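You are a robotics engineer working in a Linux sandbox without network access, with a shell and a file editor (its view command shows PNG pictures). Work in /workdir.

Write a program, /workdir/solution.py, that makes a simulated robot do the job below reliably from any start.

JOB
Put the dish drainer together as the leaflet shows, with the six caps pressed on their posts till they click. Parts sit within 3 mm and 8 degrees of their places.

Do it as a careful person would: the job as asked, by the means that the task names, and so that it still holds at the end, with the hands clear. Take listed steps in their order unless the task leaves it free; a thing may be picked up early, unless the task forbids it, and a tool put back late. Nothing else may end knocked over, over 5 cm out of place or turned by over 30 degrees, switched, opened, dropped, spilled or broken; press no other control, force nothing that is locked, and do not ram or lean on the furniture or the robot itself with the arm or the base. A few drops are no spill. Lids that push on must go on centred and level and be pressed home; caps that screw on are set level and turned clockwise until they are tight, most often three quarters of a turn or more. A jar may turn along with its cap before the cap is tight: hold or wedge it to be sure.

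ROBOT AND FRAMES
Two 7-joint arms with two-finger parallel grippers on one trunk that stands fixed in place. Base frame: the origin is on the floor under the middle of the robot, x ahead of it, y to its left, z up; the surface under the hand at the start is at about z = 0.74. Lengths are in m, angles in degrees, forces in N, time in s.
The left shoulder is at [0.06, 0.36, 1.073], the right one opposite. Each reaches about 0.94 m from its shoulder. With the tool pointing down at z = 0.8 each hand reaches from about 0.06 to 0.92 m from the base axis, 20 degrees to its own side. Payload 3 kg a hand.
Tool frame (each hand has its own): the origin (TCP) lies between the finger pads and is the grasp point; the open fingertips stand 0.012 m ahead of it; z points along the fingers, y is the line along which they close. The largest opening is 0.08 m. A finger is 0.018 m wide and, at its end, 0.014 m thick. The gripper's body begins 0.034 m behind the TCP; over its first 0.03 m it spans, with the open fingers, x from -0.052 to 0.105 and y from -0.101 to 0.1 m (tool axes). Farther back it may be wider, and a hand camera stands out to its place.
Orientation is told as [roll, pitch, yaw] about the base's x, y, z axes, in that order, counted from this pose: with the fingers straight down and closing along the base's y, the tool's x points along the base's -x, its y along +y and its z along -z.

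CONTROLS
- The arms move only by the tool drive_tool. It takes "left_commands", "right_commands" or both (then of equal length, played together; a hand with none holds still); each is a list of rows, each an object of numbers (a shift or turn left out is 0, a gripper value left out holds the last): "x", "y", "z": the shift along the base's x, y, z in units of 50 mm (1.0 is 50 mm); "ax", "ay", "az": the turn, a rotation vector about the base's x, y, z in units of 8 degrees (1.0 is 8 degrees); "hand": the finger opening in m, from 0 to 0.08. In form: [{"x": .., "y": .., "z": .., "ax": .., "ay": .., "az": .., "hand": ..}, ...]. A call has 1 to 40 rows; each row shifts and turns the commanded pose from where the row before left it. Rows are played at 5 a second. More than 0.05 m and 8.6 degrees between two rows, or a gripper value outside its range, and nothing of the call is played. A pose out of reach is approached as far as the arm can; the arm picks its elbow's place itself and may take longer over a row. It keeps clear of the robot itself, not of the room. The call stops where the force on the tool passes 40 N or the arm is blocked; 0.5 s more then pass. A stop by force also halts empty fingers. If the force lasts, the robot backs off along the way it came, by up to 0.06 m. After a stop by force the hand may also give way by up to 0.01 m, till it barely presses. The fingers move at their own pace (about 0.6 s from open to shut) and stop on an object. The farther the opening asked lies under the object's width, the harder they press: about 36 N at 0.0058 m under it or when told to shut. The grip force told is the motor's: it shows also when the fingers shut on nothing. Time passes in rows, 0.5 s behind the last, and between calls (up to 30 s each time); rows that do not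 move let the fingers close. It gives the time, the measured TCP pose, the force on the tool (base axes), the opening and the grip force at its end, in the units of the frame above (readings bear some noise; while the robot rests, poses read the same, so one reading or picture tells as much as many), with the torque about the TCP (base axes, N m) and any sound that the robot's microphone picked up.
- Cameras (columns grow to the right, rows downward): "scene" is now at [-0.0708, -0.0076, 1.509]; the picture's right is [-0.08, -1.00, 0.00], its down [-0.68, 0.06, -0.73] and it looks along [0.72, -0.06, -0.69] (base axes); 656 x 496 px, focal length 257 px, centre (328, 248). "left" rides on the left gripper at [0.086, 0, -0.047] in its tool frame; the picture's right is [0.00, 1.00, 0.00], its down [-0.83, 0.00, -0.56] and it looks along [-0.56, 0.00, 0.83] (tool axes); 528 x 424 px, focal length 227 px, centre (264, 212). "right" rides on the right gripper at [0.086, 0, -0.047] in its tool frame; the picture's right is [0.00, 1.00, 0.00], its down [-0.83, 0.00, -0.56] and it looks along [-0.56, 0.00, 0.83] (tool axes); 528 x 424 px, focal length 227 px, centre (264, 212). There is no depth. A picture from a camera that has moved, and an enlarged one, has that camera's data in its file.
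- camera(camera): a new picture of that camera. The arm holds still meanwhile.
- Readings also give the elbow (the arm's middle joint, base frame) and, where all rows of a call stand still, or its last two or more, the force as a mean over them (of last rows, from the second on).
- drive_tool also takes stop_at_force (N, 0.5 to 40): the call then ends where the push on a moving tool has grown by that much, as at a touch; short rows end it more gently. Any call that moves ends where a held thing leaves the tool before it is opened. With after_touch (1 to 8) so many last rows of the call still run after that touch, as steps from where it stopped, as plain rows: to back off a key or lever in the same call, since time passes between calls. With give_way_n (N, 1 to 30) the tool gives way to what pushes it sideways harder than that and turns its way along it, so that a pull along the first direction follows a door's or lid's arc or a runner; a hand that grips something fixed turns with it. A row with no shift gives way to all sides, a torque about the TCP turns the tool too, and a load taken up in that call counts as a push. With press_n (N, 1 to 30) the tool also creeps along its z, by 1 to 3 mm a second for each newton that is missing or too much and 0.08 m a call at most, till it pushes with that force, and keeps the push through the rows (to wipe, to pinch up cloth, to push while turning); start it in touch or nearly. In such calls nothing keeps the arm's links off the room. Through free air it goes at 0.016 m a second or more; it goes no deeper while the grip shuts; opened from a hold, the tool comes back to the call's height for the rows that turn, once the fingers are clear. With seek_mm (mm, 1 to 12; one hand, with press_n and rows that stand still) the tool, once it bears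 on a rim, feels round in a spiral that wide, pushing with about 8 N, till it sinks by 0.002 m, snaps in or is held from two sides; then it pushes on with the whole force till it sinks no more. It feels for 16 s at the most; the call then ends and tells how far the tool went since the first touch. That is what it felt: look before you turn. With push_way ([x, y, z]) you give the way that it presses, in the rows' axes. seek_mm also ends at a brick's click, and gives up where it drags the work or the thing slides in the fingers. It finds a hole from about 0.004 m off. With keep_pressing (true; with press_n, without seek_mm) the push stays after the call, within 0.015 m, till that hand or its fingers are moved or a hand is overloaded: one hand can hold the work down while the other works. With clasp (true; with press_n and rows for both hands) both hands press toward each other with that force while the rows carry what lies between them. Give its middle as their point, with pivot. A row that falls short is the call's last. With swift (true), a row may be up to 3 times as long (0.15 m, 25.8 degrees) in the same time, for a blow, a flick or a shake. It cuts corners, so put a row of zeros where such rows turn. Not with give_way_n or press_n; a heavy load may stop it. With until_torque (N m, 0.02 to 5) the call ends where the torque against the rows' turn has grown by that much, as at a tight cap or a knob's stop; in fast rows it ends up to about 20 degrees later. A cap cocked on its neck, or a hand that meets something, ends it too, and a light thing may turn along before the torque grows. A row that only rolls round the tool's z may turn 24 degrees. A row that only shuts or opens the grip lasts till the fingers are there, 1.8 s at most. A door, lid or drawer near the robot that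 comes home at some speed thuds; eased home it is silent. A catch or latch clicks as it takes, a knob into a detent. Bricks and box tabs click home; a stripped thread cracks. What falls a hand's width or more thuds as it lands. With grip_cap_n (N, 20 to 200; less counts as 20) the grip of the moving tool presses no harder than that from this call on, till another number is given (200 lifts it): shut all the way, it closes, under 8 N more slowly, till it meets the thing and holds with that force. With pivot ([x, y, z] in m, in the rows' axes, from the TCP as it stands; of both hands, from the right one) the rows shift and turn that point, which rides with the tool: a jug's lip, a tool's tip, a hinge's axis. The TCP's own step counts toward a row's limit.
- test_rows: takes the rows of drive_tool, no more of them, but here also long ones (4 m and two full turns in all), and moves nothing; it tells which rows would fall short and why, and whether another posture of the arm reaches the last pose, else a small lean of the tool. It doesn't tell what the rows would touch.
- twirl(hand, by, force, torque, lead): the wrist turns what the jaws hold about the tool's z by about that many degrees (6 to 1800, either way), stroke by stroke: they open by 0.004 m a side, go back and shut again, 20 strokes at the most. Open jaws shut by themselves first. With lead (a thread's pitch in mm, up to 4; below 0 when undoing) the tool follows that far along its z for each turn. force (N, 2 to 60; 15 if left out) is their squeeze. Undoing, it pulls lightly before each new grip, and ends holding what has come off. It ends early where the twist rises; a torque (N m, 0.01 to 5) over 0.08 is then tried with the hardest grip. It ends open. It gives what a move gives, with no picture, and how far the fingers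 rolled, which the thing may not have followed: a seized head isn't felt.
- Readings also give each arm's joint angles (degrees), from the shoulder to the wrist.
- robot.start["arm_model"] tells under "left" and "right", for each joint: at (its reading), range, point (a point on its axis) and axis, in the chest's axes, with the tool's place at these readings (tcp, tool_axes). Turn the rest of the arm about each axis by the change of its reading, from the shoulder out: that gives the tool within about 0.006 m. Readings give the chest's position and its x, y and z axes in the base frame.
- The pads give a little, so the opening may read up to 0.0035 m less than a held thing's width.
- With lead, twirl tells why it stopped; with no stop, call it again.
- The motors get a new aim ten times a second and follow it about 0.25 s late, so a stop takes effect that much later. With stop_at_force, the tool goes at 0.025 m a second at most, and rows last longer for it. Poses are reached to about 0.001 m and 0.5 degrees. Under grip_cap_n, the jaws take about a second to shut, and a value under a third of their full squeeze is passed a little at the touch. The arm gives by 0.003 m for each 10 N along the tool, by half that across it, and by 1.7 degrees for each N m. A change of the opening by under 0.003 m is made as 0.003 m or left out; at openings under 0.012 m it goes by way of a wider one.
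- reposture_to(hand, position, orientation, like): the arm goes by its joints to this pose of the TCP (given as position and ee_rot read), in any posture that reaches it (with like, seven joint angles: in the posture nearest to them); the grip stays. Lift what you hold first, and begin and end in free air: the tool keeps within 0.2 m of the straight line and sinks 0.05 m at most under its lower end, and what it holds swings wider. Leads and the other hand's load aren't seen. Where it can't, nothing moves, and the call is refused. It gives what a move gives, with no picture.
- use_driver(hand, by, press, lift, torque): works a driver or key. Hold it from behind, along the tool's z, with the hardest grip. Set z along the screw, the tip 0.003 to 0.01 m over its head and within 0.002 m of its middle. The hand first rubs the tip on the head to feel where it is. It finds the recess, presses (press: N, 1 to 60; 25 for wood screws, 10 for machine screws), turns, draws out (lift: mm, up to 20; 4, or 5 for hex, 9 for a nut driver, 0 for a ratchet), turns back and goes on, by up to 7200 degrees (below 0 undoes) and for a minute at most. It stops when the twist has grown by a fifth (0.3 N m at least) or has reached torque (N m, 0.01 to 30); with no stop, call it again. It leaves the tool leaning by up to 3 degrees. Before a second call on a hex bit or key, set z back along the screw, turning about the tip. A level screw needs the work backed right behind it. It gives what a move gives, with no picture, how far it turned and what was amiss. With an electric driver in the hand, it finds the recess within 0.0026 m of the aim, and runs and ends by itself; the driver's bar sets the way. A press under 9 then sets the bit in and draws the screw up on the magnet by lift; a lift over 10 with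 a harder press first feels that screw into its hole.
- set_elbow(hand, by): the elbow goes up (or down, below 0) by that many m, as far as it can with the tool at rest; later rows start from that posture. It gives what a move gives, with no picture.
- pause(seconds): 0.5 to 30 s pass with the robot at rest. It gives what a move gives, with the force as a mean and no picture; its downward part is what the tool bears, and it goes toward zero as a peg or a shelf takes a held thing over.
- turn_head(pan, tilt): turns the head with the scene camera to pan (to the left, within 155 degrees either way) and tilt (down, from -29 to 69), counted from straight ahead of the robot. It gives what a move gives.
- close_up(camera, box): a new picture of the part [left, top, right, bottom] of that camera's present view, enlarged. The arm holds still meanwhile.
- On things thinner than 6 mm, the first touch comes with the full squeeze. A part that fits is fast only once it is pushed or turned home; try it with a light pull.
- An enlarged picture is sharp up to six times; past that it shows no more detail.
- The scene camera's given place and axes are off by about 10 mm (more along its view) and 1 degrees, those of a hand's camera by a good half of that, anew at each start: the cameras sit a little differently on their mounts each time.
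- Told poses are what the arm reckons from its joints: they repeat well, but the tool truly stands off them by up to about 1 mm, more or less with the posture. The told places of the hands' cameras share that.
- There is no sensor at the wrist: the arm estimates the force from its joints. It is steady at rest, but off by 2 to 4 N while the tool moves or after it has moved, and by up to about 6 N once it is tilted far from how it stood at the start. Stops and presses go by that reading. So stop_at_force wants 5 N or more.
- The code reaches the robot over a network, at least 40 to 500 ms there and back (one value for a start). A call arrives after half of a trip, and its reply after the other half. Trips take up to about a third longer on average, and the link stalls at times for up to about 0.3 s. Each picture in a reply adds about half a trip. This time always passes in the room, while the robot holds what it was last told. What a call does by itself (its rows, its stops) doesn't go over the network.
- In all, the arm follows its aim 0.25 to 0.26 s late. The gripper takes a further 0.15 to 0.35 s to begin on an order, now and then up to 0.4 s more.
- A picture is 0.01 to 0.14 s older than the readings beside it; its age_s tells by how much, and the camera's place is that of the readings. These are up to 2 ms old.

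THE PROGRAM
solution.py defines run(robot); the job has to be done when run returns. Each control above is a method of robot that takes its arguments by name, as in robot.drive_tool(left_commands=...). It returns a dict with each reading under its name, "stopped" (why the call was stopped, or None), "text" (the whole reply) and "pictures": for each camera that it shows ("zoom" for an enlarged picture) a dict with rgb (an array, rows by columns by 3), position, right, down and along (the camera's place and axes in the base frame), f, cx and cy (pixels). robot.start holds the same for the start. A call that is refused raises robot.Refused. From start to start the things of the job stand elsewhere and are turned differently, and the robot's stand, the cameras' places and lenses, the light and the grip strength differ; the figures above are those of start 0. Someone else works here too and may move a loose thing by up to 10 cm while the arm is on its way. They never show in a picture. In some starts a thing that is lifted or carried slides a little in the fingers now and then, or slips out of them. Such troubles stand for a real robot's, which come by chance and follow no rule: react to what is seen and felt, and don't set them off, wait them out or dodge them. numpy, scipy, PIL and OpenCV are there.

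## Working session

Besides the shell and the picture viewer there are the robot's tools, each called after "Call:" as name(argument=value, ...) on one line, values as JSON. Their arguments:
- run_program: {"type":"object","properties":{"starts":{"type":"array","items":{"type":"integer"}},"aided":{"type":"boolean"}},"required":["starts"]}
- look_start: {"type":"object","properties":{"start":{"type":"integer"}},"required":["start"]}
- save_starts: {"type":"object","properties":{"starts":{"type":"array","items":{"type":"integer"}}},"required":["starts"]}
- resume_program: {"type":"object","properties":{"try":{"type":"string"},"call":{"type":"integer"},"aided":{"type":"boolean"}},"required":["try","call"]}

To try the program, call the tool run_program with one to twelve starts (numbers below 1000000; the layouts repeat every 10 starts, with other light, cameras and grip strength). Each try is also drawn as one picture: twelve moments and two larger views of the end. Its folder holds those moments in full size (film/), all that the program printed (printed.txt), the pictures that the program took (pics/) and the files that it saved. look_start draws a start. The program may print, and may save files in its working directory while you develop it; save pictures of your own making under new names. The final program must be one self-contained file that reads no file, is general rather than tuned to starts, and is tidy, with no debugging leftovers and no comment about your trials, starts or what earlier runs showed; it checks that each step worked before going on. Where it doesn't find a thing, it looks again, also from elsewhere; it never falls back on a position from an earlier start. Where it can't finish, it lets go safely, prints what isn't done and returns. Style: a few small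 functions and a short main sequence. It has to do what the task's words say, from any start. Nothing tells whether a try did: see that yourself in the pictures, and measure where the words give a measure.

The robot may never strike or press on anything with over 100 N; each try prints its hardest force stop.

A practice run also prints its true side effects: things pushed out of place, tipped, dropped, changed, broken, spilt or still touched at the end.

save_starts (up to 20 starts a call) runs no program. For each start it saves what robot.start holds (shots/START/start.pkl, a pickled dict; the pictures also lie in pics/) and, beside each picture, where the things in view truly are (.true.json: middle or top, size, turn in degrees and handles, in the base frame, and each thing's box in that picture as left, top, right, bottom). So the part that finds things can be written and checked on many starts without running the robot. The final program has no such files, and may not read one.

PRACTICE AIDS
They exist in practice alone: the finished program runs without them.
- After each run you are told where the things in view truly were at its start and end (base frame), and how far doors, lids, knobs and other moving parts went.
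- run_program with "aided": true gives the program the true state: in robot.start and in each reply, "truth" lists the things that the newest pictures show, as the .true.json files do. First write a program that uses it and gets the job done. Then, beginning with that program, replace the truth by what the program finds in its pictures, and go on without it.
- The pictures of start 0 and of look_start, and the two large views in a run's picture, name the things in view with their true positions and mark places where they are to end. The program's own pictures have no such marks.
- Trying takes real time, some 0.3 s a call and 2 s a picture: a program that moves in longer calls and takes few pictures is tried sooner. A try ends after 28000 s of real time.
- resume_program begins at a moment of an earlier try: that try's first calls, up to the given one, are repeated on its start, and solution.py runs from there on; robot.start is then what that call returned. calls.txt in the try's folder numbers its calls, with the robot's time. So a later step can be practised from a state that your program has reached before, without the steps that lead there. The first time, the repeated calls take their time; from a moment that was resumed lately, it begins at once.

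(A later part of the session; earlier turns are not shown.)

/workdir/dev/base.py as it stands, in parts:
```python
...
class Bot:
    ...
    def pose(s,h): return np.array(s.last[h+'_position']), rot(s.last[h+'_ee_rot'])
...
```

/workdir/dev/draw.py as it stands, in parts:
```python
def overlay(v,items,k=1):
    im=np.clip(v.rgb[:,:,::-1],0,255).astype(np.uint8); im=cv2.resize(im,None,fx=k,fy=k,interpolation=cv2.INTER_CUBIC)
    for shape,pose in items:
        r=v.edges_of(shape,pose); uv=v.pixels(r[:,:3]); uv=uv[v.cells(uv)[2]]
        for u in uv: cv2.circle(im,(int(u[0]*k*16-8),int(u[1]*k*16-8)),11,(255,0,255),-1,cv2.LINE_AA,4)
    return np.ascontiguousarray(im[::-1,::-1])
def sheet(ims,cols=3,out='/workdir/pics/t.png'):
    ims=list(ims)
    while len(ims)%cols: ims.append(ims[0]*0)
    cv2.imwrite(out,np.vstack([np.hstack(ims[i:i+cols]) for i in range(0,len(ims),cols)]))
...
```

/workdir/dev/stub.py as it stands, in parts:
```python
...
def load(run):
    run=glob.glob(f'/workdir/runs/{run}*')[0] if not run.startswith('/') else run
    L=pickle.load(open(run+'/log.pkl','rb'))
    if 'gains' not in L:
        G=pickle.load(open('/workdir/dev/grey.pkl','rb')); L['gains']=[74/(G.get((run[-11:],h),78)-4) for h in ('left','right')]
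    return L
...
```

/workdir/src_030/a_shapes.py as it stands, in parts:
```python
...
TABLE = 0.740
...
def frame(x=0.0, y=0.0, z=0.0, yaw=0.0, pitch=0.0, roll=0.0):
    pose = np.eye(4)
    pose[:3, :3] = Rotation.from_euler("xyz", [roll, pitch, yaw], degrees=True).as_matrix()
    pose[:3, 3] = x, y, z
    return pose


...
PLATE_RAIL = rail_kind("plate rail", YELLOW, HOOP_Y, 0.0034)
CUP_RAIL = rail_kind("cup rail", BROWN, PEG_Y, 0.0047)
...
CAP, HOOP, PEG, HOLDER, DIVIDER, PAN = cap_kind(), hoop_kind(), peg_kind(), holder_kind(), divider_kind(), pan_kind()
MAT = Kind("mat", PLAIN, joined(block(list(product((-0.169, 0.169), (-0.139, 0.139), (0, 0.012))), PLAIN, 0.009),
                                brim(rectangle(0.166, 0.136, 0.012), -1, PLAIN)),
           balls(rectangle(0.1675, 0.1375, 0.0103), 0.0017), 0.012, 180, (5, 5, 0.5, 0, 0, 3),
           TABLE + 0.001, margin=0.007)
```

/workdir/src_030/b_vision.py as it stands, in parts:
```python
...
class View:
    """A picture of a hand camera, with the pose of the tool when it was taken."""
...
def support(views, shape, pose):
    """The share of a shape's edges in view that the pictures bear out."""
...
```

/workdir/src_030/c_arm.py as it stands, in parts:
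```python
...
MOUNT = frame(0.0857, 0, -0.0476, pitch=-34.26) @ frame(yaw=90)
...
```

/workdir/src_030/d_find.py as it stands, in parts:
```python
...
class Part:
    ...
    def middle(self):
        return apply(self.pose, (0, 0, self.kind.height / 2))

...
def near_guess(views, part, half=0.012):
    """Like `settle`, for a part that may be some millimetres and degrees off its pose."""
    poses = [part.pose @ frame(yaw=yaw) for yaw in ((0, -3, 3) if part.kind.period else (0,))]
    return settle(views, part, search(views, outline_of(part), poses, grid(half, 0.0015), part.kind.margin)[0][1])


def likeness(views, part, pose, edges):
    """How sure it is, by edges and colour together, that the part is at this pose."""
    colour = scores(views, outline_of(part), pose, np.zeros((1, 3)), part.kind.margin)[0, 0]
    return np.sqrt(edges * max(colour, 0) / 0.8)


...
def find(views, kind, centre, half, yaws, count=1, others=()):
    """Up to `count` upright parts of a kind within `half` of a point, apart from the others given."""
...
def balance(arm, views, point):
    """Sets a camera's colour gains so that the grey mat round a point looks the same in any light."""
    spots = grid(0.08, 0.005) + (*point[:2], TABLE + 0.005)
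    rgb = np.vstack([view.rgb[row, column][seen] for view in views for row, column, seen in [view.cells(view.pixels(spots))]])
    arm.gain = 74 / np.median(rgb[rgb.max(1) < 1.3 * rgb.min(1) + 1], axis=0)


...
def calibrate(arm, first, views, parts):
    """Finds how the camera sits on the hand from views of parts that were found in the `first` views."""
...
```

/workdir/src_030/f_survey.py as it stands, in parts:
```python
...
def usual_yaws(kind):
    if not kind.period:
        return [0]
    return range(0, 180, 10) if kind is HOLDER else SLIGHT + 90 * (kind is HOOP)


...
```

Call:
run_program(starts=[112,113,114,115,116,117,118,119,120,121,122,123])

```text
start 112: the program ran to its end; ended at 1287 s after 692 calls; force stops 0; side effects: none; picture: runs/030_start112/film.png
truly, at the start (base frame, m): plate rail middle [0.645, 0.328, 0.751], turned -90.0 degrees; plate rail middle [0.699, 0.328, 0.751], turned -90.0 degrees; cup rail middle [0.753, 0.327, 0.751], turned -90.0 degrees; plate hoop middle [0.63, -0.396, 0.791], turned -90.0 degrees; plate hoop middle [0.682, -0.396, 0.791], turned -90.0 degrees; plate hoop middle [0.734, -0.396, 0.791], turned -90.0 degrees; plate hoop middle [0.786, -0.396, 0.791], turned -90.0 degrees; plate hoop middle [0.838, -0.396, 0.791], turned -90.0 degrees; plate hoop middle [0.89, -0.396, 0.791], turned -90.0 degrees; cup peg middle [0.812, 0.327, 0.802], turned -90.0 degrees; cup peg middle [0.812, 0.277, 0.802], turned -90.0 degrees; cup peg middle [0.812, 0.227, 0.802], turned -90.0 degrees; cutlery holder middle [0.857, 0.409, 0.786], turned 99.0 degrees; cutlery divider middle [0.892, 0.272, 0.794], turned -90.0 degrees; post cap middle [0.667, -0.279, 0.752], turned 59.0 degrees; post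 cap middle [0.632, -0.266, 0.752], turned 103.0 degrees
truly, at the end (base frame, m): plate rail middle [0.648, 0.028, 0.779], turned -90.0 degrees; plate rail middle [0.726, 0.028, 0.779], turned -90.0 degrees; cup rail middle [0.576, 0.028, 0.779], turned -90.0 degrees; plate hoop middle [0.688, 0.012, 0.819], turned 180.0 degrees; plate hoop middle [0.688, 0.043, 0.819], turned 179.0 degrees; plate hoop middle [0.687, 0.074, 0.819], turned 180.0 degrees; plate hoop middle [0.687, 0.105, 0.819], turned 180.0 degrees; plate hoop middle [0.687, -0.018, 0.819], turned -180.0 degrees; plate hoop middle [0.688, -0.049, 0.819], turned 0.0 degrees; cup peg middle [0.576, 0.094, 0.83], turned -120.0 degrees; cup peg middle [0.576, 0.028, 0.83], turned -105.0 degrees; cup peg middle [0.576, -0.038, 0.83], turned -106.0 degrees; cutlery holder middle [0.677, -0.131, 0.789], turned 90.0 degrees; cutlery divider middle [0.677, -0.13, 0.801], turned -90.0 degrees; post cap middle [0.648, -0.075, 0.794], turned -105.0 degrees; post cap middle [0.726, -0.075, 0.794], turned 53.0 degrees
The dish drainer is put together.

start 113: the program ran to its end; ended at 924 s after 494 calls; force stops 0; side effects: none; picture: runs/030_start113/film.png
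truly, at the start (base frame, m): plate rail middle [0.616, 0.358, 0.751], turned -89.0 degrees; plate rail middle [0.67, 0.359, 0.751], turned -89.0 degrees; cup rail middle [0.724, 0.359, 0.751], turned -89.0 degrees; plate hoop middle [0.629, -0.36, 0.791], turned -96.0 degrees; plate hoop middle [0.681, -0.365, 0.791], turned -96.0 degrees; plate hoop middle [0.732, -0.371, 0.791], turned -96.0 degrees; plate hoop middle [0.784, -0.376, 0.791], turned -96.0 degrees; plate hoop middle [0.836, -0.382, 0.791], turned -96.0 degrees; plate hoop middle [0.887, -0.387, 0.791], turned -96.0 degrees; cup peg middle [0.783, 0.36, 0.802], turned -89.0 degrees; cup peg middle [0.784, 0.31, 0.802], turned -89.0 degrees; cup peg middle [0.784, 0.26, 0.802], turned -89.0 degrees; cutlery holder middle [0.849, 0.419, 0.786], turned -177.0 degrees; cutlery divider middle [0.864, 0.305, 0.794], turned -89.0 degrees; post cap middle [0.709, -0.257, 0.752], turned -68.0 degrees; post cap middle [0.644, -0.223, 0.752], turned 89.0 degrees
truly, at the end (base frame, m): plate rail middle [0.648, 0.076, 0.779], turned -91.0 degrees; plate rail middle [0.726, 0.075, 0.779], turned -90.0 degrees; cup rail middle [0.576, 0.077, 0.779], turned -91.0 degrees; plate hoop middle [0.687, 0.122, 0.819], turned 179.0 degrees; plate hoop middle [0.687, 0.06, 0.819], turned 180.0 degrees; plate hoop middle [0.687, 0.091, 0.819], turned 180.0 degrees; plate hoop middle [0.688, 0.153, 0.819], turned 179.0 degrees; plate hoop middle [0.687, 0.03, 0.819], turned 179.0 degrees; plate hoop middle [0.686, -0.002, 0.819], turned 0.0 degrees; cup peg middle [0.577, 0.144, 0.83], turned -105.0 degrees; cup peg middle [0.577, 0.077, 0.83], turned -105.0 degrees; cup peg middle [0.576, 0.012, 0.83], turned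 -105.0 degrees; cutlery holder middle [0.677, -0.082, 0.789], turned -91.0 degrees; cutlery divider middle [0.864, 0.305, 0.794], turned -89.0 degrees; post cap middle [0.576, 0.18, 0.794], turned 97.0 degrees; post cap middle [0.726, 0.179, 0.794], turned 28.0 degrees
Not done: divider not put in.

start 114: the program ran to its end; ended at 1101 s after 605 calls; force stops 0; side effects: none; picture: runs/030_start114/film.png
truly, at the start (base frame, m): plate rail middle [0.646, 0.274, 0.751], turned -91.0 degrees; plate rail middle [0.7, 0.273, 0.751], turned -91.0 degrees; cup rail middle [0.754, 0.272, 0.751], turned -91.0 degrees; plate hoop middle [0.63, -0.446, 0.791], turned -90.0 degrees; plate hoop middle [0.682, -0.446, 0.791], turned -90.0 degrees; plate hoop middle [0.734, -0.446, 0.791], turned -90.0 degrees; plate hoop middle [0.786, -0.446, 0.791], turned -90.0 degrees; plate hoop middle [0.838, -0.446, 0.791], turned -90.0 degrees; plate hoop middle [0.89, -0.446, 0.791], turned -90.0 degrees; cup peg middle [0.813, 0.27, 0.802], turned -91.0 degrees; cup peg middle [0.812, 0.22, 0.802], turned -91.0 degrees; cup peg middle [0.811, 0.17, 0.802], turned -91.0 degrees; cutlery holder middle [0.883, 0.362, 0.786], turned -77.0 degrees; cutlery divider middle [0.892, 0.214, 0.794], turned -91.0 degrees; post cap middle [0.657, -0.56, 0.748], turned -63.0 degrees; post cap middle [0.637, -0.307, 0.752], turned 85.0 degrees
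truly, at the end (base frame, m): plate rail middle [0.645, -0.019, 0.779], turned -90.0 degrees; plate rail middle [0.723, -0.018, 0.779], turned -90.0 degrees; cup rail middle [0.574, -0.019, 0.779], turned -90.0 degrees; plate hoop middle [0.684, 0.028, 0.819], turned -180.0 degrees; plate hoop middle [0.685, -0.096, 0.819], turned 180.0 degrees; plate hoop middle [0.684, 0.058, 0.819], turned 180.0 degrees; plate hoop middle [0.684, -0.004, 0.819], turned -180.0 degrees; plate hoop middle [0.685, -0.035, 0.819], turned -180.0 degrees; plate hoop middle [0.685, -0.065, 0.819], turned 0.0 degrees; cup peg middle [0.575, -0.019, 0.83], turned -121.0 degrees; cup peg middle [0.575, -0.084, 0.83], turned -90.0 degrees; cup peg middle [0.574, 0.048, 0.83], turned -106.0 degrees; cutlery holder middle [0.676, -0.177, 0.789], turned -90.0 degrees; cutlery divider middle [0.676, -0.177, 0.801], turned -90.0 degrees; post cap middle [0.725, -0.121, 0.794], turned 86.0 degrees; post cap middle [0.723, 0.085, 0.794], turned 115.0 degrees
The dish drainer is put together.

start 115: the program ran to its end; ended at 1135 s after 606 calls; force stops 0; side effects: none; picture: runs/030_start115/film.png
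truly, at the start (base frame, m): plate rail middle [0.626, 0.426, 0.751], turned -93.0 degrees; plate rail middle [0.68, 0.423, 0.751], turned -93.0 degrees; cup rail middle [0.734, 0.42, 0.751], turned -93.0 degrees; plate hoop middle [0.635, -0.287, 0.791], turned -92.0 degrees; plate hoop middle [0.687, -0.289, 0.791], turned -92.0 degrees; plate hoop middle [0.739, -0.291, 0.791], turned -92.0 degrees; plate hoop middle [0.791, -0.293, 0.791], turned -92.0 degrees; plate hoop middle [0.843, -0.296, 0.791], turned -92.0 degrees; plate hoop middle [0.895, -0.298, 0.791], turned -92.0 degrees; cup peg middle [0.793, 0.417, 0.802], turned -93.0 degrees; cup peg middle [0.79, 0.367, 0.802], turned -93.0 degrees; cup peg middle [0.788, 0.317, 0.802], turned -93.0 degrees; cutlery holder middle [0.857, 0.504, 0.786], turned -125.0 degrees; cutlery divider middle [0.87, 0.358, 0.794], turned -93.0 degrees; post cap middle [0.616, -0.182, 0.752], turned -3.0 degrees; post cap middle [0.699, -0.147, 0.752], turned 59.0 degrees
truly, at the end (base frame, m): plate rail middle [0.649, 0.127, 0.779], turned -90.0 degrees; plate rail middle [0.727, 0.126, 0.779], turned -90.0 degrees; cup rail middle [0.577, 0.127, 0.779], turned -90.0 degrees; plate hoop middle [0.688, 0.173, 0.819], turned 179.0 degrees; plate hoop middle [0.688, 0.143, 0.819], turned 179.0 degrees; plate hoop middle [0.688, 0.049, 0.819], turned 179.0 degrees; plate hoop middle [0.688, 0.204, 0.819], turned 180.0 degrees; plate hoop middle [0.688, 0.111, 0.819], turned 0.0 degrees; plate hoop middle [0.688, 0.08, 0.819], turned 0.0 degrees; cup peg middle [0.577, 0.193, 0.83], turned -123.0 degrees; cup peg middle [0.577, 0.062, 0.83], turned -93.0 degrees; cup peg middle [0.577, 0.127, 0.83], turned -108.0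 degrees; cutlery holder middle [0.678, -0.032, 0.789], turned -90.0 degrees; cutlery divider middle [0.678, -0.031, 0.801], turned -90.0 degrees; post cap middle [0.727, 0.024, 0.794], turned -110.0 degrees; post cap middle [0.577, 0.024, 0.794], turned 22.0 degrees
The dish drainer is put together.

start 116: the program ran to its end; ended at 874 s after 467 calls; force stops 0; side effects: none; picture: runs/030_start116/film.png
truly, at the start (base frame, m): plate rail middle [0.628, 0.316, 0.751], turned -90.0 degrees; plate rail middle [0.682, 0.316, 0.751], turned -90.0 degrees; cup rail middle [0.736, 0.316, 0.751], turned -90.0 degrees; plate hoop middle [0.639, -0.4, 0.791], turned -92.0 degrees; plate hoop middle [0.691, -0.401, 0.791], turned -92.0 degrees; plate hoop middle [0.743, -0.403, 0.791], turned -92.0 degrees; plate hoop middle [0.795, -0.404, 0.791], turned -92.0 degrees; plate hoop middle [0.847, -0.406, 0.791], turned -92.0 degrees; plate hoop middle [0.899, -0.407, 0.791], turned -92.0 degrees; cup peg middle [0.795, 0.316, 0.802], turned -90.0 degrees; cup peg middle [0.795, 0.266, 0.802], turned -90.0 degrees; cup peg middle [0.795, 0.216, 0.802], turned -90.0 degrees; cutlery holder middle [0.831, 0.382, 0.786], turned -95.0 degrees; cutlery divider middle [0.875, 0.261, 0.794], turned -90.0 degrees; post cap middle [0.61, -0.429, 0.752], turned 86.0 degrees; post cap middle [0.65, -0.286, 0.752], turned 157.0 degrees
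truly, at the end (base frame, m): plate rail middle [0.727, 0.028, 0.779], turned -90.0 degrees; plate rail middle [0.649, 0.027, 0.779], turned 90.0 degrees; cup rail middle [0.577, 0.027, 0.779], turned -90.0 degrees; plate hoop middle [0.687, 0.105, 0.819], turned 180.0 degrees; plate hoop middle [0.688, 0.012, 0.819], turned -179.0 degrees; plate hoop middle [0.687, 0.043, 0.819], turned -179.0 degrees; plate hoop middle [0.688, 0.074, 0.819], turned -179.0 degrees; plate hoop middle [0.688, -0.019, 0.819], turned -180.0 degrees; plate hoop middle [0.689, -0.049, 0.819], turned 0.0 degrees; cup peg middle [0.577, 0.092, 0.83], turned -119.0 degrees; cup peg middle [0.576, 0.027, 0.83], turned -104.0 degrees; cup peg middle [0.577, -0.039, 0.83], turned -105.0 degrees; cutlery holder middle [0.679, -0.132, 0.789], turned -90.0 degrees; cutlery divider middle [0.678, -0.131, 0.801], turned -90.0 degrees; post cap middle [0.649, -0.076, 0.794], turned -168.0 degrees; post cap middle [0.577, -0.077, 0.794], turned -21.0 degrees
The dish drainer is put together.

start 117: the program ran to its end; ended at 956 s after 462 calls; force stops 0; side effects: none; picture: runs/030_start117/film.png
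truly, at the start (base frame, m): plate rail middle [0.622, 0.39, 0.751], turned -92.0 degrees; plate rail middle [0.676, 0.388, 0.751], turned -92.0 degrees; cup rail middle [0.73, 0.387, 0.751], turned -92.0 degrees; plate hoop middle [0.63, -0.346, 0.791], turned -90.0 degrees; plate hoop middle [0.682, -0.346, 0.791], turned -90.0 degrees; plate hoop middle [0.734, -0.346, 0.791], turned -90.0 degrees; plate hoop middle [0.786, -0.346, 0.791], turned -90.0 degrees; plate hoop middle [0.838, -0.346, 0.791], turned -90.0 degrees; plate hoop middle [0.89, -0.346, 0.791], turned -90.0 degrees; cup peg middle [0.789, 0.385, 0.802], turned -92.0 degrees; cup peg middle [0.787, 0.335, 0.802], turned -92.0 degrees; cup peg middle [0.786, 0.285, 0.802], turned -92.0 degrees; cutlery holder middle [0.856, 0.458, 0.786], turned -2.0 degrees; cutlery divider middle [0.867, 0.328, 0.794], turned -92.0 degrees; post cap middle [0.684, -0.163, 0.752], turned 45.0 degrees; post cap middle [0.613, -0.18, 0.752], turned 62.0 degrees
truly, at the end (base frame, m): plate rail middle [0.648, 0.077, 0.779], turned -90.0 degrees; plate rail middle [0.726, 0.078, 0.779], turned -90.0 degrees; cup rail middle [0.576, 0.077, 0.779], turned -90.0 degrees; plate hoop middle [0.686, 0.155, 0.819], turned -180.0 degrees; plate hoop middle [0.687, 0.124, 0.819], turned -180.0 degrees; plate hoop middle [0.687, 0.094, 0.819], turned -179.0 degrees; plate hoop middle [0.687, 0.062, 0.819], turned -179.0 degrees; plate hoop middle [0.687, 0.031, 0.819], turned -179.0 degrees; plate hoop middle [0.687, 0.001, 0.819], turned 1.0 degrees; cup peg middle [0.576, 0.012, 0.83], turned -106.0 degrees; cup peg middle [0.575, 0.143, 0.83], turned -106.0 degrees; cup peg middle [0.576, 0.077, 0.829], turned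 -91.0 degrees; cutlery holder middle [0.678, -0.082, 0.789], turned -90.0 degrees; cutlery divider middle [0.678, -0.083, 0.801], turned -89.0 degrees; post cap middle [0.726, -0.025, 0.794], turned 60.0 degrees; post cap middle [0.576, -0.026, 0.794], turned 153.0 degrees
The dish drainer is put together.

start 118: the program ran to its end; ended at 1125 s after 524 calls; force stops 0; side effects: none; picture: runs/030_start118/film.png
truly, at the start (base frame, m): plate rail middle [0.614, 0.445, 0.751], turned -89.0 degrees; plate rail middle [0.668, 0.446, 0.751], turned -89.0 degrees; cup rail middle [0.722, 0.446, 0.751], turned -89.0 degrees; plate hoop middle [0.636, -0.324, 0.791], turned -88.0 degrees; plate hoop middle [0.688, -0.322, 0.791], turned -88.0 degrees; plate hoop middle [0.74, -0.32, 0.791], turned -88.0 degrees; plate hoop middle [0.792, -0.317, 0.791], turned -88.0 degrees; plate hoop middle [0.844, -0.315, 0.791], turned -88.0 degrees; plate hoop middle [0.895, -0.313, 0.791], turned -88.0 degrees; cup peg middle [0.781, 0.447, 0.802], turned -89.0 degrees; cup peg middle [0.781, 0.397, 0.802], turned -89.0 degrees; cup peg middle [0.782, 0.347, 0.802], turned -89.0 degrees; cutlery holder middle [0.799, 0.516, 0.786], turned 6.0 degrees; cutlery divider middle [0.861, 0.393, 0.794], turned -89.0 degrees; post cap middle [0.679, -0.234, 0.752], turned -123.0 degrees; post cap middle [0.632, -0.148, 0.752], turned 38.0 degrees
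truly, at the end (base frame, m): plate rail middle [0.647, 0.127, 0.779], turned -90.0 degrees; plate rail middle [0.725, 0.126, 0.779], turned -90.0 degrees; cup rail middle [0.575, 0.127, 0.779], turned -90.0 degrees; plate hoop middle [0.685, 0.204, 0.819], turned 0.0 degrees; plate hoop middle [0.685, 0.173, 0.819], turned 180.0 degrees; plate hoop middle [0.686, 0.142, 0.819], turned 180.0 degrees; plate hoop middle [0.686, 0.111, 0.819], turned -180.0 degrees; plate hoop middle [0.685, 0.08, 0.819], turned -180.0 degrees; plate hoop middle [0.686, 0.049, 0.819], turned 0.0 degrees; cup peg middle [0.576, 0.193, 0.83], turned -148.0 degrees; cup peg middle [0.576, 0.127, 0.829], turned -75.0 degrees; cup peg middle [0.575, 0.061, 0.829], turned -90.0 degrees; cutlery holder middle [0.677, -0.032, 0.789], turned 90.0 degrees; cutlery divider middle [0.677, -0.031, 0.801], turned -90.0 degrees; post cap middle [0.647, 0.23, 0.794], turned 28.0 degrees; post cap middle [0.725, 0.024, 0.794], turned -88.0 degrees
The dish drainer is put together.

start 119: the program ran to its end; ended at 745 s after 461 calls; force stops 0; side effects: none; picture: runs/030_start119/film.png
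truly, at the start (base frame, m): plate rail middle [0.62, 0.34, 0.751], turned -93.0 degrees; plate rail middle [0.674, 0.338, 0.751], turned -93.0 degrees; cup rail middle [0.727, 0.335, 0.751], turned -93.0 degrees; plate hoop middle [0.639, -0.422, 0.791], turned -86.0 degrees; plate hoop middle [0.691, -0.418, 0.791], turned -86.0 degrees; plate hoop middle [0.743, -0.415, 0.791], turned -86.0 degrees; plate hoop middle [0.795, -0.411, 0.791], turned -86.0 degrees; plate hoop middle [0.846, -0.407, 0.791], turned -86.0 degrees; plate hoop middle [0.898, -0.404, 0.791], turned -86.0 degrees; cup peg middle [0.786, 0.332, 0.802], turned -93.0 degrees; cup peg middle [0.784, 0.282, 0.802], turned -93.0 degrees; cup peg middle [0.781, 0.232, 0.802], turned -93.0 degrees; cutlery holder middle [0.855, 0.403, 0.786], turned -3.0 degrees; cutlery divider middle [0.863, 0.272, 0.794], turned -93.0 degrees; post cap middle [0.576, -0.41, 0.748], turned 69.0 degrees; post cap middle [0.651, -0.303, 0.752], turned -172.0 degrees
truly, at the end (base frame, m): plate rail middle [0.647, 0.028, 0.779], turned -90.0 degrees; plate rail middle [0.725, 0.028, 0.779], turned -90.0 degrees; cup rail middle [0.575, 0.028, 0.779], turned -90.0 degrees; plate hoop middle [0.687, 0.012, 0.819], turned 0.0 degrees; plate hoop middle [0.686, 0.043, 0.819], turned -180.0 degrees; plate hoop middle [0.686, 0.074, 0.819], turned 180.0 degrees; plate hoop middle [0.686, 0.105, 0.819], turned 180.0 degrees; plate hoop middle [0.686, -0.019, 0.819], turned 180.0 degrees; plate hoop middle [0.686, -0.05, 0.819], turned 0.0 degrees; cup peg middle [0.574, 0.094, 0.829], turned -123.0 degrees; cup peg middle [0.574, 0.028, 0.83], turned -92.0 degrees; cup peg middle [0.575, -0.038, 0.829], turned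 -92.0 degrees; cutlery holder middle [0.676, -0.131, 0.789], turned -90.0 degrees; cutlery divider middle [0.676, -0.131, 0.801], turned -90.0 degrees; post cap middle [0.575, 0.13, 0.794], turned -37.0 degrees; post cap middle [0.575, -0.076, 0.794], turned 71.0 degrees
The dish drainer is put together.

start 120: the program ran to its end; ended at 923 s after 482 calls; force stops 0; side effects: none; picture: runs/030_start120/film.png
truly, at the start (base frame, m): plate rail middle [0.617, 0.271, 0.751], turned -88.0 degrees; plate rail middle [0.671, 0.273, 0.751], turned -88.0 degrees; cup rail middle [0.725, 0.274, 0.751], turned -88.0 degrees; plate hoop middle [0.628, -0.435, 0.791], turned -94.0 degrees; plate hoop middle [0.68, -0.439, 0.791], turned -94.0 degrees; plate hoop middle [0.731, -0.442, 0.791], turned -94.0 degrees; plate hoop middle [0.783, -0.446, 0.791], turned -94.0 degrees; plate hoop middle [0.835, -0.449, 0.791], turned -94.0 degrees; plate hoop middle [0.887, -0.453, 0.791], turned -94.0 degrees; cup peg middle [0.784, 0.276, 0.802], turned -88.0 degrees; cup peg middle [0.786, 0.226, 0.802], turned -88.0 degrees; cup peg middle [0.787, 0.176, 0.802], turned -88.0 degrees; cutlery holder middle [0.847, 0.353, 0.786], turned 2.0 degrees; cutlery divider middle [0.866, 0.223, 0.794], turned -88.0 degrees; post cap middle [0.664, -0.549, 0.748], turned 86.0 degrees; post cap middle [0.641, -0.35, 0.752], turned 78.0 degrees
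truly, at the end (base frame, m): plate rail middle [0.649, -0.023, 0.779], turned -90.0 degrees; plate rail middle [0.727, -0.023, 0.779], turned -90.0 degrees; cup rail middle [0.577, -0.023, 0.779], turned -90.0 degrees; plate hoop middle [0.689, -0.039, 0.819], turned 180.0 degrees; plate hoop middle [0.688, 0.023, 0.819], turned -180.0 degrees; plate hoop middle [0.689, -0.008, 0.819], turned 180.0 degrees; plate hoop middle [0.688, 0.054, 0.819], turned -180.0 degrees; plate hoop middle [0.689, -0.069, 0.819], turned -180.0 degrees; plate hoop middle [0.689, -0.101, 0.819], turned 0.0 degrees; cup peg middle [0.577, 0.044, 0.83], turned -119.0 degrees; cup peg middle [0.577, -0.022, 0.83], turned -104.0 degrees; cup peg middle [0.577, -0.088, 0.83], turned -104.0 degrees; cutlery holder middle [0.679, -0.181, 0.789], turned -90.0 degrees; cutlery divider middle [0.678, -0.181, 0.801], turned -90.0 degrees; post cap middle [0.649, -0.125, 0.794], turned -131.0 degrees; post cap middle [0.649, 0.081, 0.794], turned -133.0 degrees
The dish drainer is put together.

start 121: the program ran to its end; ended at 845 s after 481 calls; force stops 0; side effects: none; picture: runs/030_start121/film.png
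truly, at the start (base frame, m): plate rail middle [0.628, 0.216, 0.751], turned -90.0 degrees; plate rail middle [0.682, 0.216, 0.751], turned -90.0 degrees; cup rail middle [0.736, 0.216, 0.751], turned -90.0 degrees; plate hoop middle [0.629, -0.518, 0.791], turned -88.0 degrees; plate hoop middle [0.681, -0.516, 0.791], turned -88.0 degrees; plate hoop middle [0.733, -0.515, 0.791], turned -88.0 degrees; plate hoop middle [0.785, -0.514, 0.791], turned -88.0 degrees; plate hoop middle [0.837, -0.512, 0.791], turned -88.0 degrees; plate hoop middle [0.889, -0.511, 0.791], turned -88.0 degrees; cup peg middle [0.795, 0.216, 0.802], turned -90.0 degrees; cup peg middle [0.795, 0.166, 0.802], turned -90.0 degrees; cup peg middle [0.795, 0.116, 0.802], turned -90.0 degrees; cutlery holder middle [0.827, 0.308, 0.786], turned -178.0 degrees; cutlery divider middle [0.875, 0.161, 0.794], turned -90.0 degrees; post cap middle [0.605, -0.291, 0.748], turned -151.0 degrees; post cap middle [0.678, -0.372, 0.752], turned -114.0 degrees
truly, at the end (base frame, m): plate rail middle [0.649, -0.072, 0.779], turned -90.0 degrees; plate rail middle [0.727, -0.072, 0.779], turned -90.0 degrees; cup rail middle [0.578, -0.072, 0.779], turned -90.0 degrees; plate hoop middle [0.687, 0.005, 0.819], turned 1.0 degrees; plate hoop middle [0.688, -0.056, 0.819], turned 0.0 degrees; plate hoop middle [0.687, -0.026, 0.819], turned 0.0 degrees; plate hoop middle [0.687, -0.088, 0.819], turned 0.0 degrees; plate hoop middle [0.688, -0.119, 0.819], turned 0.0 degrees; plate hoop middle [0.688, -0.149, 0.819], turned 0.0 degrees; cup peg middle [0.578, -0.072, 0.83], turned -120.0 degrees; cup peg middle [0.578, -0.138, 0.83], turned -104.0 degrees; cup peg middle [0.577, -0.006, 0.83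], turned -105.0 degrees; cutlery holder middle [0.679, -0.231, 0.789], turned -90.0 degrees; cutlery divider middle [0.678, -0.231, 0.801], turned -90.0 degrees; post cap middle [0.727, 0.031, 0.794], turned -53.0 degrees; post cap middle [0.649, -0.175, 0.794], turned 84.0 degrees
truly, parts that move: tall freezer door turns from 0 (shut) to 112 (open) degrees: 0 at the start, 0 to 0 on the way, 0 at the end
The dish drainer is put together.

start 122: the program ran to its end; ended at 921 s after 541 calls; force stops 0; side effects: none; picture: runs/030_start122/film.png
truly, at the start (base frame, m): plate rail middle [0.645, 0.328, 0.751], turned -90.0 degrees; plate rail middle [0.699, 0.328, 0.751], turned -90.0 degrees; cup rail middle [0.753, 0.327, 0.751], turned -90.0 degrees; plate hoop middle [0.63, -0.396, 0.791], turned -90.0 degrees; plate hoop middle [0.682, -0.396, 0.791], turned -90.0 degrees; plate hoop middle [0.734, -0.396, 0.791], turned -90.0 degrees; plate hoop middle [0.786, -0.396, 0.791], turned -90.0 degrees; plate hoop middle [0.838, -0.396, 0.791], turned -90.0 degrees; plate hoop middle [0.89, -0.396, 0.791], turned -90.0 degrees; cup peg middle [0.812, 0.327, 0.802], turned -90.0 degrees; cup peg middle [0.812, 0.277, 0.802], turned -90.0 degrees; cup peg middle [0.812, 0.227, 0.802], turned -90.0 degrees; cutlery holder middle [0.857, 0.409, 0.786], turned 99.0 degrees; cutlery divider middle [0.892, 0.272, 0.794], turned -90.0 degrees; post cap middle [0.667, -0.279, 0.752], turned 59.0 degrees; post cap middle [0.632, -0.266, 0.752], turned 103.0 degrees
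truly, at the end (base frame, m): plate rail middle [0.647, 0.027, 0.779], turned -90.0 degrees; plate rail middle [0.725, 0.027, 0.779], turned -90.0 degrees; cup rail middle [0.576, 0.027, 0.779], turned -90.0 degrees; plate hoop middle [0.686, 0.105, 0.819], turned -180.0 degrees; plate hoop middle [0.686, 0.043, 0.819], turned -180.0 degrees; plate hoop middle [0.687, 0.074, 0.819], turned -180.0 degrees; plate hoop middle [0.686, 0.011, 0.819], turned 180.0 degrees; plate hoop middle [0.686, -0.019, 0.819], turned -180.0 degrees; plate hoop middle [0.686, -0.051, 0.819], turned 0.0 degrees; cup peg middle [0.577, 0.028, 0.829], turned -91.0 degrees; cup peg middle [0.577, 0.093, 0.829], turned -109.0 degrees; cup peg middle [0.577, -0.039, 0.829], turned -90.0 degrees; cutlery holder middle [0.678, -0.131, 0.789], turned 90.0 degrees; cutlery divider middle [0.678, -0.13, 0.801], turned -90.0 degrees; post cap middle [0.648, 0.13, 0.794], turned -146.0 degrees; post cap middle [0.648, -0.076, 0.794], turned -104.0 degrees
The dish drainer is put together.

start 123: the program ran to its end; ended at 874 s after 508 calls; force stops 0; side effects: none; picture: runs/030_start123/film.png
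truly, at the start (base frame, m): plate rail middle [0.616, 0.358, 0.751], turned -89.0 degrees; plate rail middle [0.67, 0.358, 0.751], turned -89.0 degrees; cup rail middle [0.724, 0.359, 0.751], turned -89.0 degrees; plate hoop middle [0.629, -0.36, 0.791], turned -96.0 degrees; plate hoop middle [0.68, -0.366, 0.791], turned -96.0 degrees; plate hoop middle [0.732, -0.371, 0.791], turned -96.0 degrees; plate hoop middle [0.784, -0.377, 0.791], turned -96.0 degrees; plate hoop middle [0.836, -0.382, 0.791], turned -96.0 degrees; plate hoop middle [0.887, -0.388, 0.791], turned -96.0 degrees; cup peg middle [0.783, 0.359, 0.802], turned -89.0 degrees; cup peg middle [0.784, 0.309, 0.802], turned -89.0 degrees; cup peg middle [0.784, 0.259, 0.802], turned -89.0 degrees; cutlery holder middle [0.849, 0.419, 0.786], turned -177.0 degrees; cutlery divider middle [0.864, 0.305, 0.794], turned -89.0 degrees; post cap middle [0.709, -0.257, 0.752], turned -68.0 degrees; post cap middle [0.644, -0.223, 0.752], turned 89.0 degrees
truly, at the end (base frame, m): plate rail middle [0.648, 0.079, 0.779], turned -90.0 degrees; plate rail middle [0.726, 0.079, 0.779], turned -90.0 degrees; cup rail middle [0.577, 0.079, 0.779], turned -90.0 degrees; plate hoop middle [0.687, 0.156, 0.819], turned -180.0 degrees; plate hoop middle [0.687, 0.125, 0.819], turned 180.0 degrees; plate hoop middle [0.688, 0.063, 0.819], turned -180.0 degrees; plate hoop middle [0.688, 0.094, 0.819], turned -180.0 degrees; plate hoop middle [0.688, 0.033, 0.819], turned -180.0 degrees; plate hoop middle [0.687, 0.002, 0.819], turned 0.0 degrees; cup peg middle [0.577, 0.145, 0.83], turned -105.0 degrees; cup peg middle [0.577, 0.079, 0.829], turned -105.0 degrees; cup peg middle [0.577, 0.013, 0.83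], turned -105.0 degrees; cutlery holder middle [0.679, -0.08, 0.789], turned -90.0 degrees; cutlery divider middle [0.679, -0.081, 0.801], turned -90.0 degrees; post cap middle [0.727, -0.024, 0.794], turned -136.0 degrees; post cap middle [0.649, -0.025, 0.794], turned 46.0 degrees
The dish drainer is put together.
```

```bash
cd /workdir && cmp solution.py src_030/solution_clean.txt && echo same && ls runs/030_start113 && ls runs/030_start113/pics | wc -l && ls runs/030_start113/pics | tail -8 && tail -62 runs/030_start113/calls.txt | cut -c1-150 && cat runs/030_start113/printed.txt
```

```text
same
calls.txt
film
film.png
pics
printed.txt
solution.py
334
530_left.json
530_left.png
533_left.json
533_left.png
535_left.json
535_left.png
537_left.json
537_left.png
433 741.5 s drive_tool
434 743.1 s drive_tool
435 746.2 s drive_tool
436 746.3 s camera
437 746.6 s close_up
438 748.2 s drive_tool
439 750.8 s drive_tool
440 751.8 s drive_tool
441 753.4 s drive_tool
442 755.2 s drive_tool
443 755.3 s camera
444 755.7 s close_up
445 756.2 s test_rows
446 756.4 s test_rows
447 759.8 s drive_tool
448 759.9 s camera
449 761.2 s drive_tool
450 762.9 s drive_tool
451 763.0 s close_up
452 764.7 s drive_tool
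453 765.9 s drive_tool
454 771.6 s drive_tool
455 771.7 s camera
456 772.2 s close_up
457 773.8 s drive_tool
458 776.0 s drive_tool
459 777.0 s drive_tool
460 778.6 s drive_tool
461 780.2 s drive_tool
462 780.3 s camera
463 780.8 s close_up
464 781.3 s test_rows
465 781.5 s test_rows
466 785.7 s drive_tool
467 785.8 s camera
468 787.4 s drive_tool
469 790.4 s drive_tool
470 790.5 s camera
471 793.1 s drive_tool
472 793.2 s camera
473 795.9 s drive_tool
474 796.0 s camera
475 801.3 s drive_tool
476 801.4 s camera
477 834.1 s drive_tool
478 834.2 s camera
479 836.9 s drive_tool
480 837.0 s camera
481 839.6 s drive_tool
482 839.8 s camera
483 845.0 s drive_tool
484 845.2 s camera
485 878.0 s drive_tool
486 878.1 s camera
487 880.8 s drive_tool
488 880.9 s camera
489 883.6 s drive_tool
490 883.7 s camera
491 889.0 s drive_tool
492 889.1 s camera
493 922.9 s drive_tool
494 924.4 s drive_tool
Not done: divider not put in.
```

View /workdir/runs/030_start113/film.png

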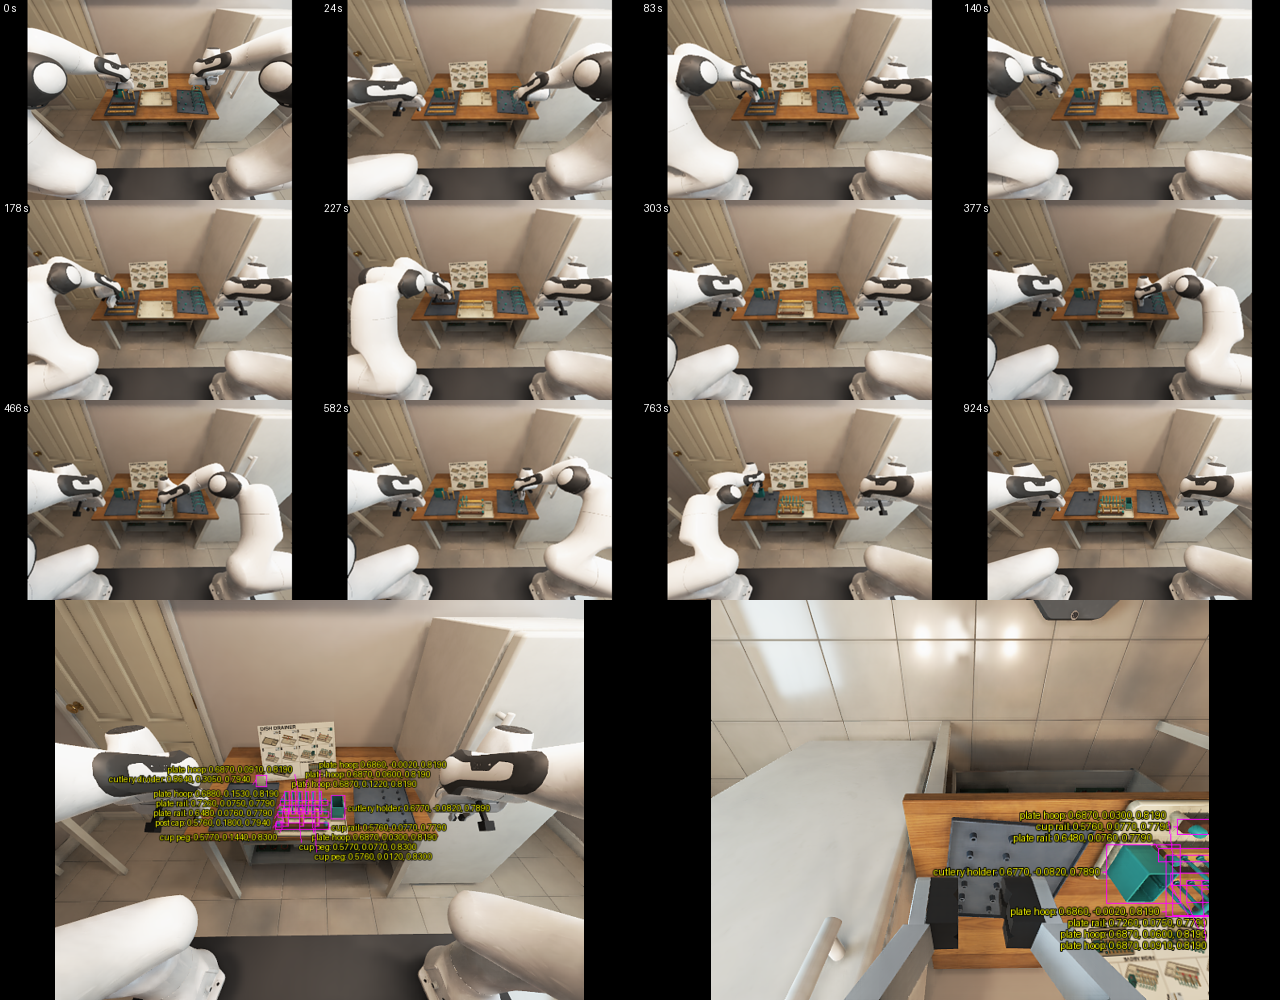

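```bash
cd /workdir && ls runs/030_start113/pics/*.png | xargs -n1 basename | tr '\n' ' ' | cut -c1-700; echo; ls runs/030_start113/pics/*.png | tail -14 | xargs -n1 basename | tr '\n' ' '; cat runs/030_start113/pics/537_left.json; python3 - <<'E'
import glob,cv2,numpy as np
F=sorted(glob.glob('/workdir/runs/030_start113/pics/*.png'))
S=F[-13:-8]+F[-4:]
ims=[]
for f in S:
    im=cv2.imread(f)[::-1,::-1].copy(); cv2.putText(im,f.split('/')[-1],(5,18),0,.6,(0,255,255),2); ims.append(im)
cv2.imwrite('/workdir/pics/t.png',np.vstack([np.hstack(ims[i:i+3]) for i in (0,3,6)]))
E
```

```text
000_left.png 000_right.png 000_scene.png 005_right.png 008_right.png 010_right.png 013_right.png 015_right.png 018_right.png 020_right.png 023_right.png 026_right.png 028_right.png 032_left.png 035_left.png 037_left.png 040_left.png 042_left.png 045_left.png 047_left.png 050_left.png 053_left.png 055_left.png 058_left.png 061_left.png 063_left.png 065_left.png 068_left.png 075_left.png 080_left.png 083_zoom.png 087_left.png 088_zoom.png 095_left.png 096_zoom.png 101_left.png 104_zoom.png 109_left.png 110_zoom.png 116_left.png 117_zoom.png 120_left.png 125_left.png 129_left.png 133_zoom.png 137_left.png 138_zoom.png 145_left.png 146_zoom.png 151_left.png 154_zoom.png 158_left.png 159_zoom.png

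506_zoom.png 510_left.png 513_left.png 515_left.png 517_left.png 519_left.png 522_left.png 524_left.png 526_left.png 528_left.png 530_left.png 533_left.png 535_left.png 537_left.png {"position": [0.5408, 0.6433, 1.151], "right": [1.0, 0.0009, -0.0001], "down": [0.0008, -0.9119, 0.4105], "along": [0.0003, -0.4105, -0.9119], "f": 226.8, "cx": 264.0, "cy": 212.0, "age_s": 0.074}
```

View /workdir/pics/t.png

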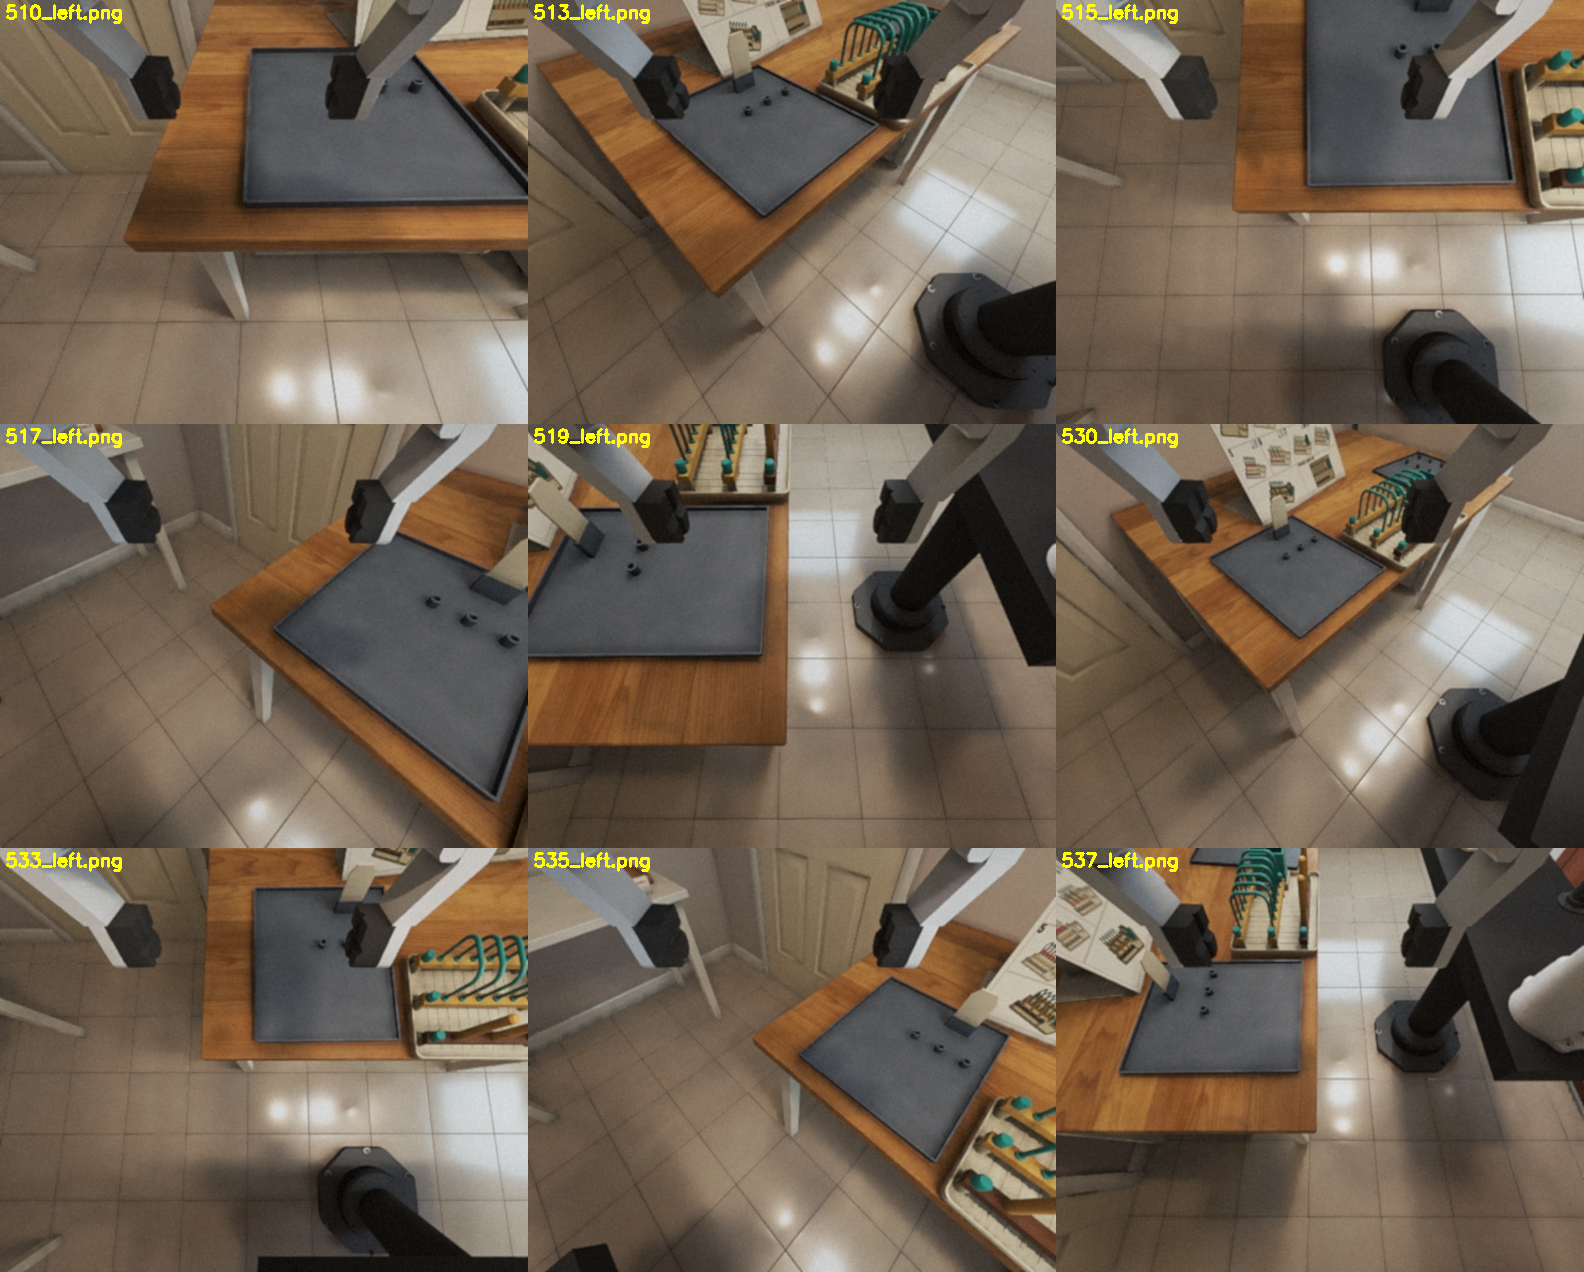

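```bash
cd /workdir && cat > dev/t45.py <<'E'
exec(open('/workdir/dev/stub.py').read())
def desc(p): return np.r_[p[:3,3]*1e3,Rotation.from_matrix(p[:3,:3]).as_euler('xyz',degrees=True)]
def log(*a): pass
def pics(run,side):
    out=[]
    for f in sorted(glob.glob(f'/workdir/runs/{run}/pics/*_{side}.png'))[1:]:
        d=json.load(open(f[:-4]+'.json')); d['rgb']=cv2.imread(f)[:,:,::-1].copy(); out.append(d)
    return out
def left_survey(run):
    P=pics(run,'left'); arm=types.SimpleNamespace(mount=MOUNT,width=.08,name='left',gain=np.ones(3),side=1)
    first=[View(P[0],arm)]; found=[]
    for kind,count in {PLATE_RAIL:2,CUP_RAIL:1}.items(): found+=find(first,kind,np.array([.72,.33,TABLE]),.28,usual_yaws(kind),count,found)
    parts=sorted(found,key=lambda p:p.pose[0,3])[:3]; middle=np.mean([p.middle for p in parts],axis=0)
    views=[View(p,arm) for p in P[1:8]]; balance(arm,views,middle); calibrate(arm,first,views,parts)
    return arm,parts,views[3:4]+[View(p,arm) for p in P[8:10]],(middle[0]+.08,middle[1],TABLE),P
if __name__=='__main__':
    arm,parts,views,centre,P=left_survey('030_start113'); print(desc(inv(MOUNT)@arm.mount),arm.gain)
    for kind,count in {PEG:3,HOLDER:1,MAT:1}.items(): parts+=find(views,kind,centre,.26,usual_yaws(kind),count,[] if kind is MAT else parts)
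    for p in parts: print(p.kind.name,desc(p.pose))
    D=find(views,DIVIDER,centre,.26,usual_yaws(DIVIDER),4,[p for p in parts if p.kind is not MAT])
    for p in D: e=support(views,p.shape,p.pose); print('div',desc(p.pose),round(e,2),round(likeness(views,p,p.pose,e),2))
    m=Part(DIVIDER,frame(.864,.305,TABLE+.004,1)); pose,e=near_guess(views,m); print('true',desc(pose),round(e,2),round(likeness(views,m,pose,e),2))
    sheet([overlay(v,[(p.shape,p.pose) for p in D]) for v in views],3)
E
python3 dev/t45.py; grep -n "def tour" -A28 src/e_plan.py
```

```text
[-5.2  -3.51  1.55  0.67  0.21  0.09] [1.22 1.21 1.18]
plate rail [615.12 357.48 744.82  -0.    -0.     0.53]
plate rail [669.02 357.89 744.91  -0.    -0.     0.52]
cup rail [723.08 358.62 744.52  -0.    -0.     0.53]
peg [781.62 358.58 745.59  -0.14   0.18  -0.  ]
peg [781.82 308.56 745.56  -0.15   0.36  -0.  ]
peg [782.22 258.62 745.62  -0.17   0.43  -0.  ]
holder [848.41 418.74 743.62  -0.    -0.    89.9 ]
mat [746.04 358.51 741.74   0.     0.     0.48]
true [864.01 304.38 744.21  -0.09  -0.96  -1.18] 0.5 0.35
420:def tour(bench, arm, point, reach, angles, around=None, count=None):
421-    """Up to `count` pictures of a point from several sides, enlarged `around` some points if given."""
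422-    views, arm.opening = [], 0.08
423-    for tool in viewpoints(bench, arm, np.asarray(point), reach, angles)[:count]:
424-        travel(bench, arm, tool)
425-        views.append(arm.look(around))
426-    if not views:
427-        raise Trouble(f"the {arm.name} arm finds no place to look from")
428-    return views
```

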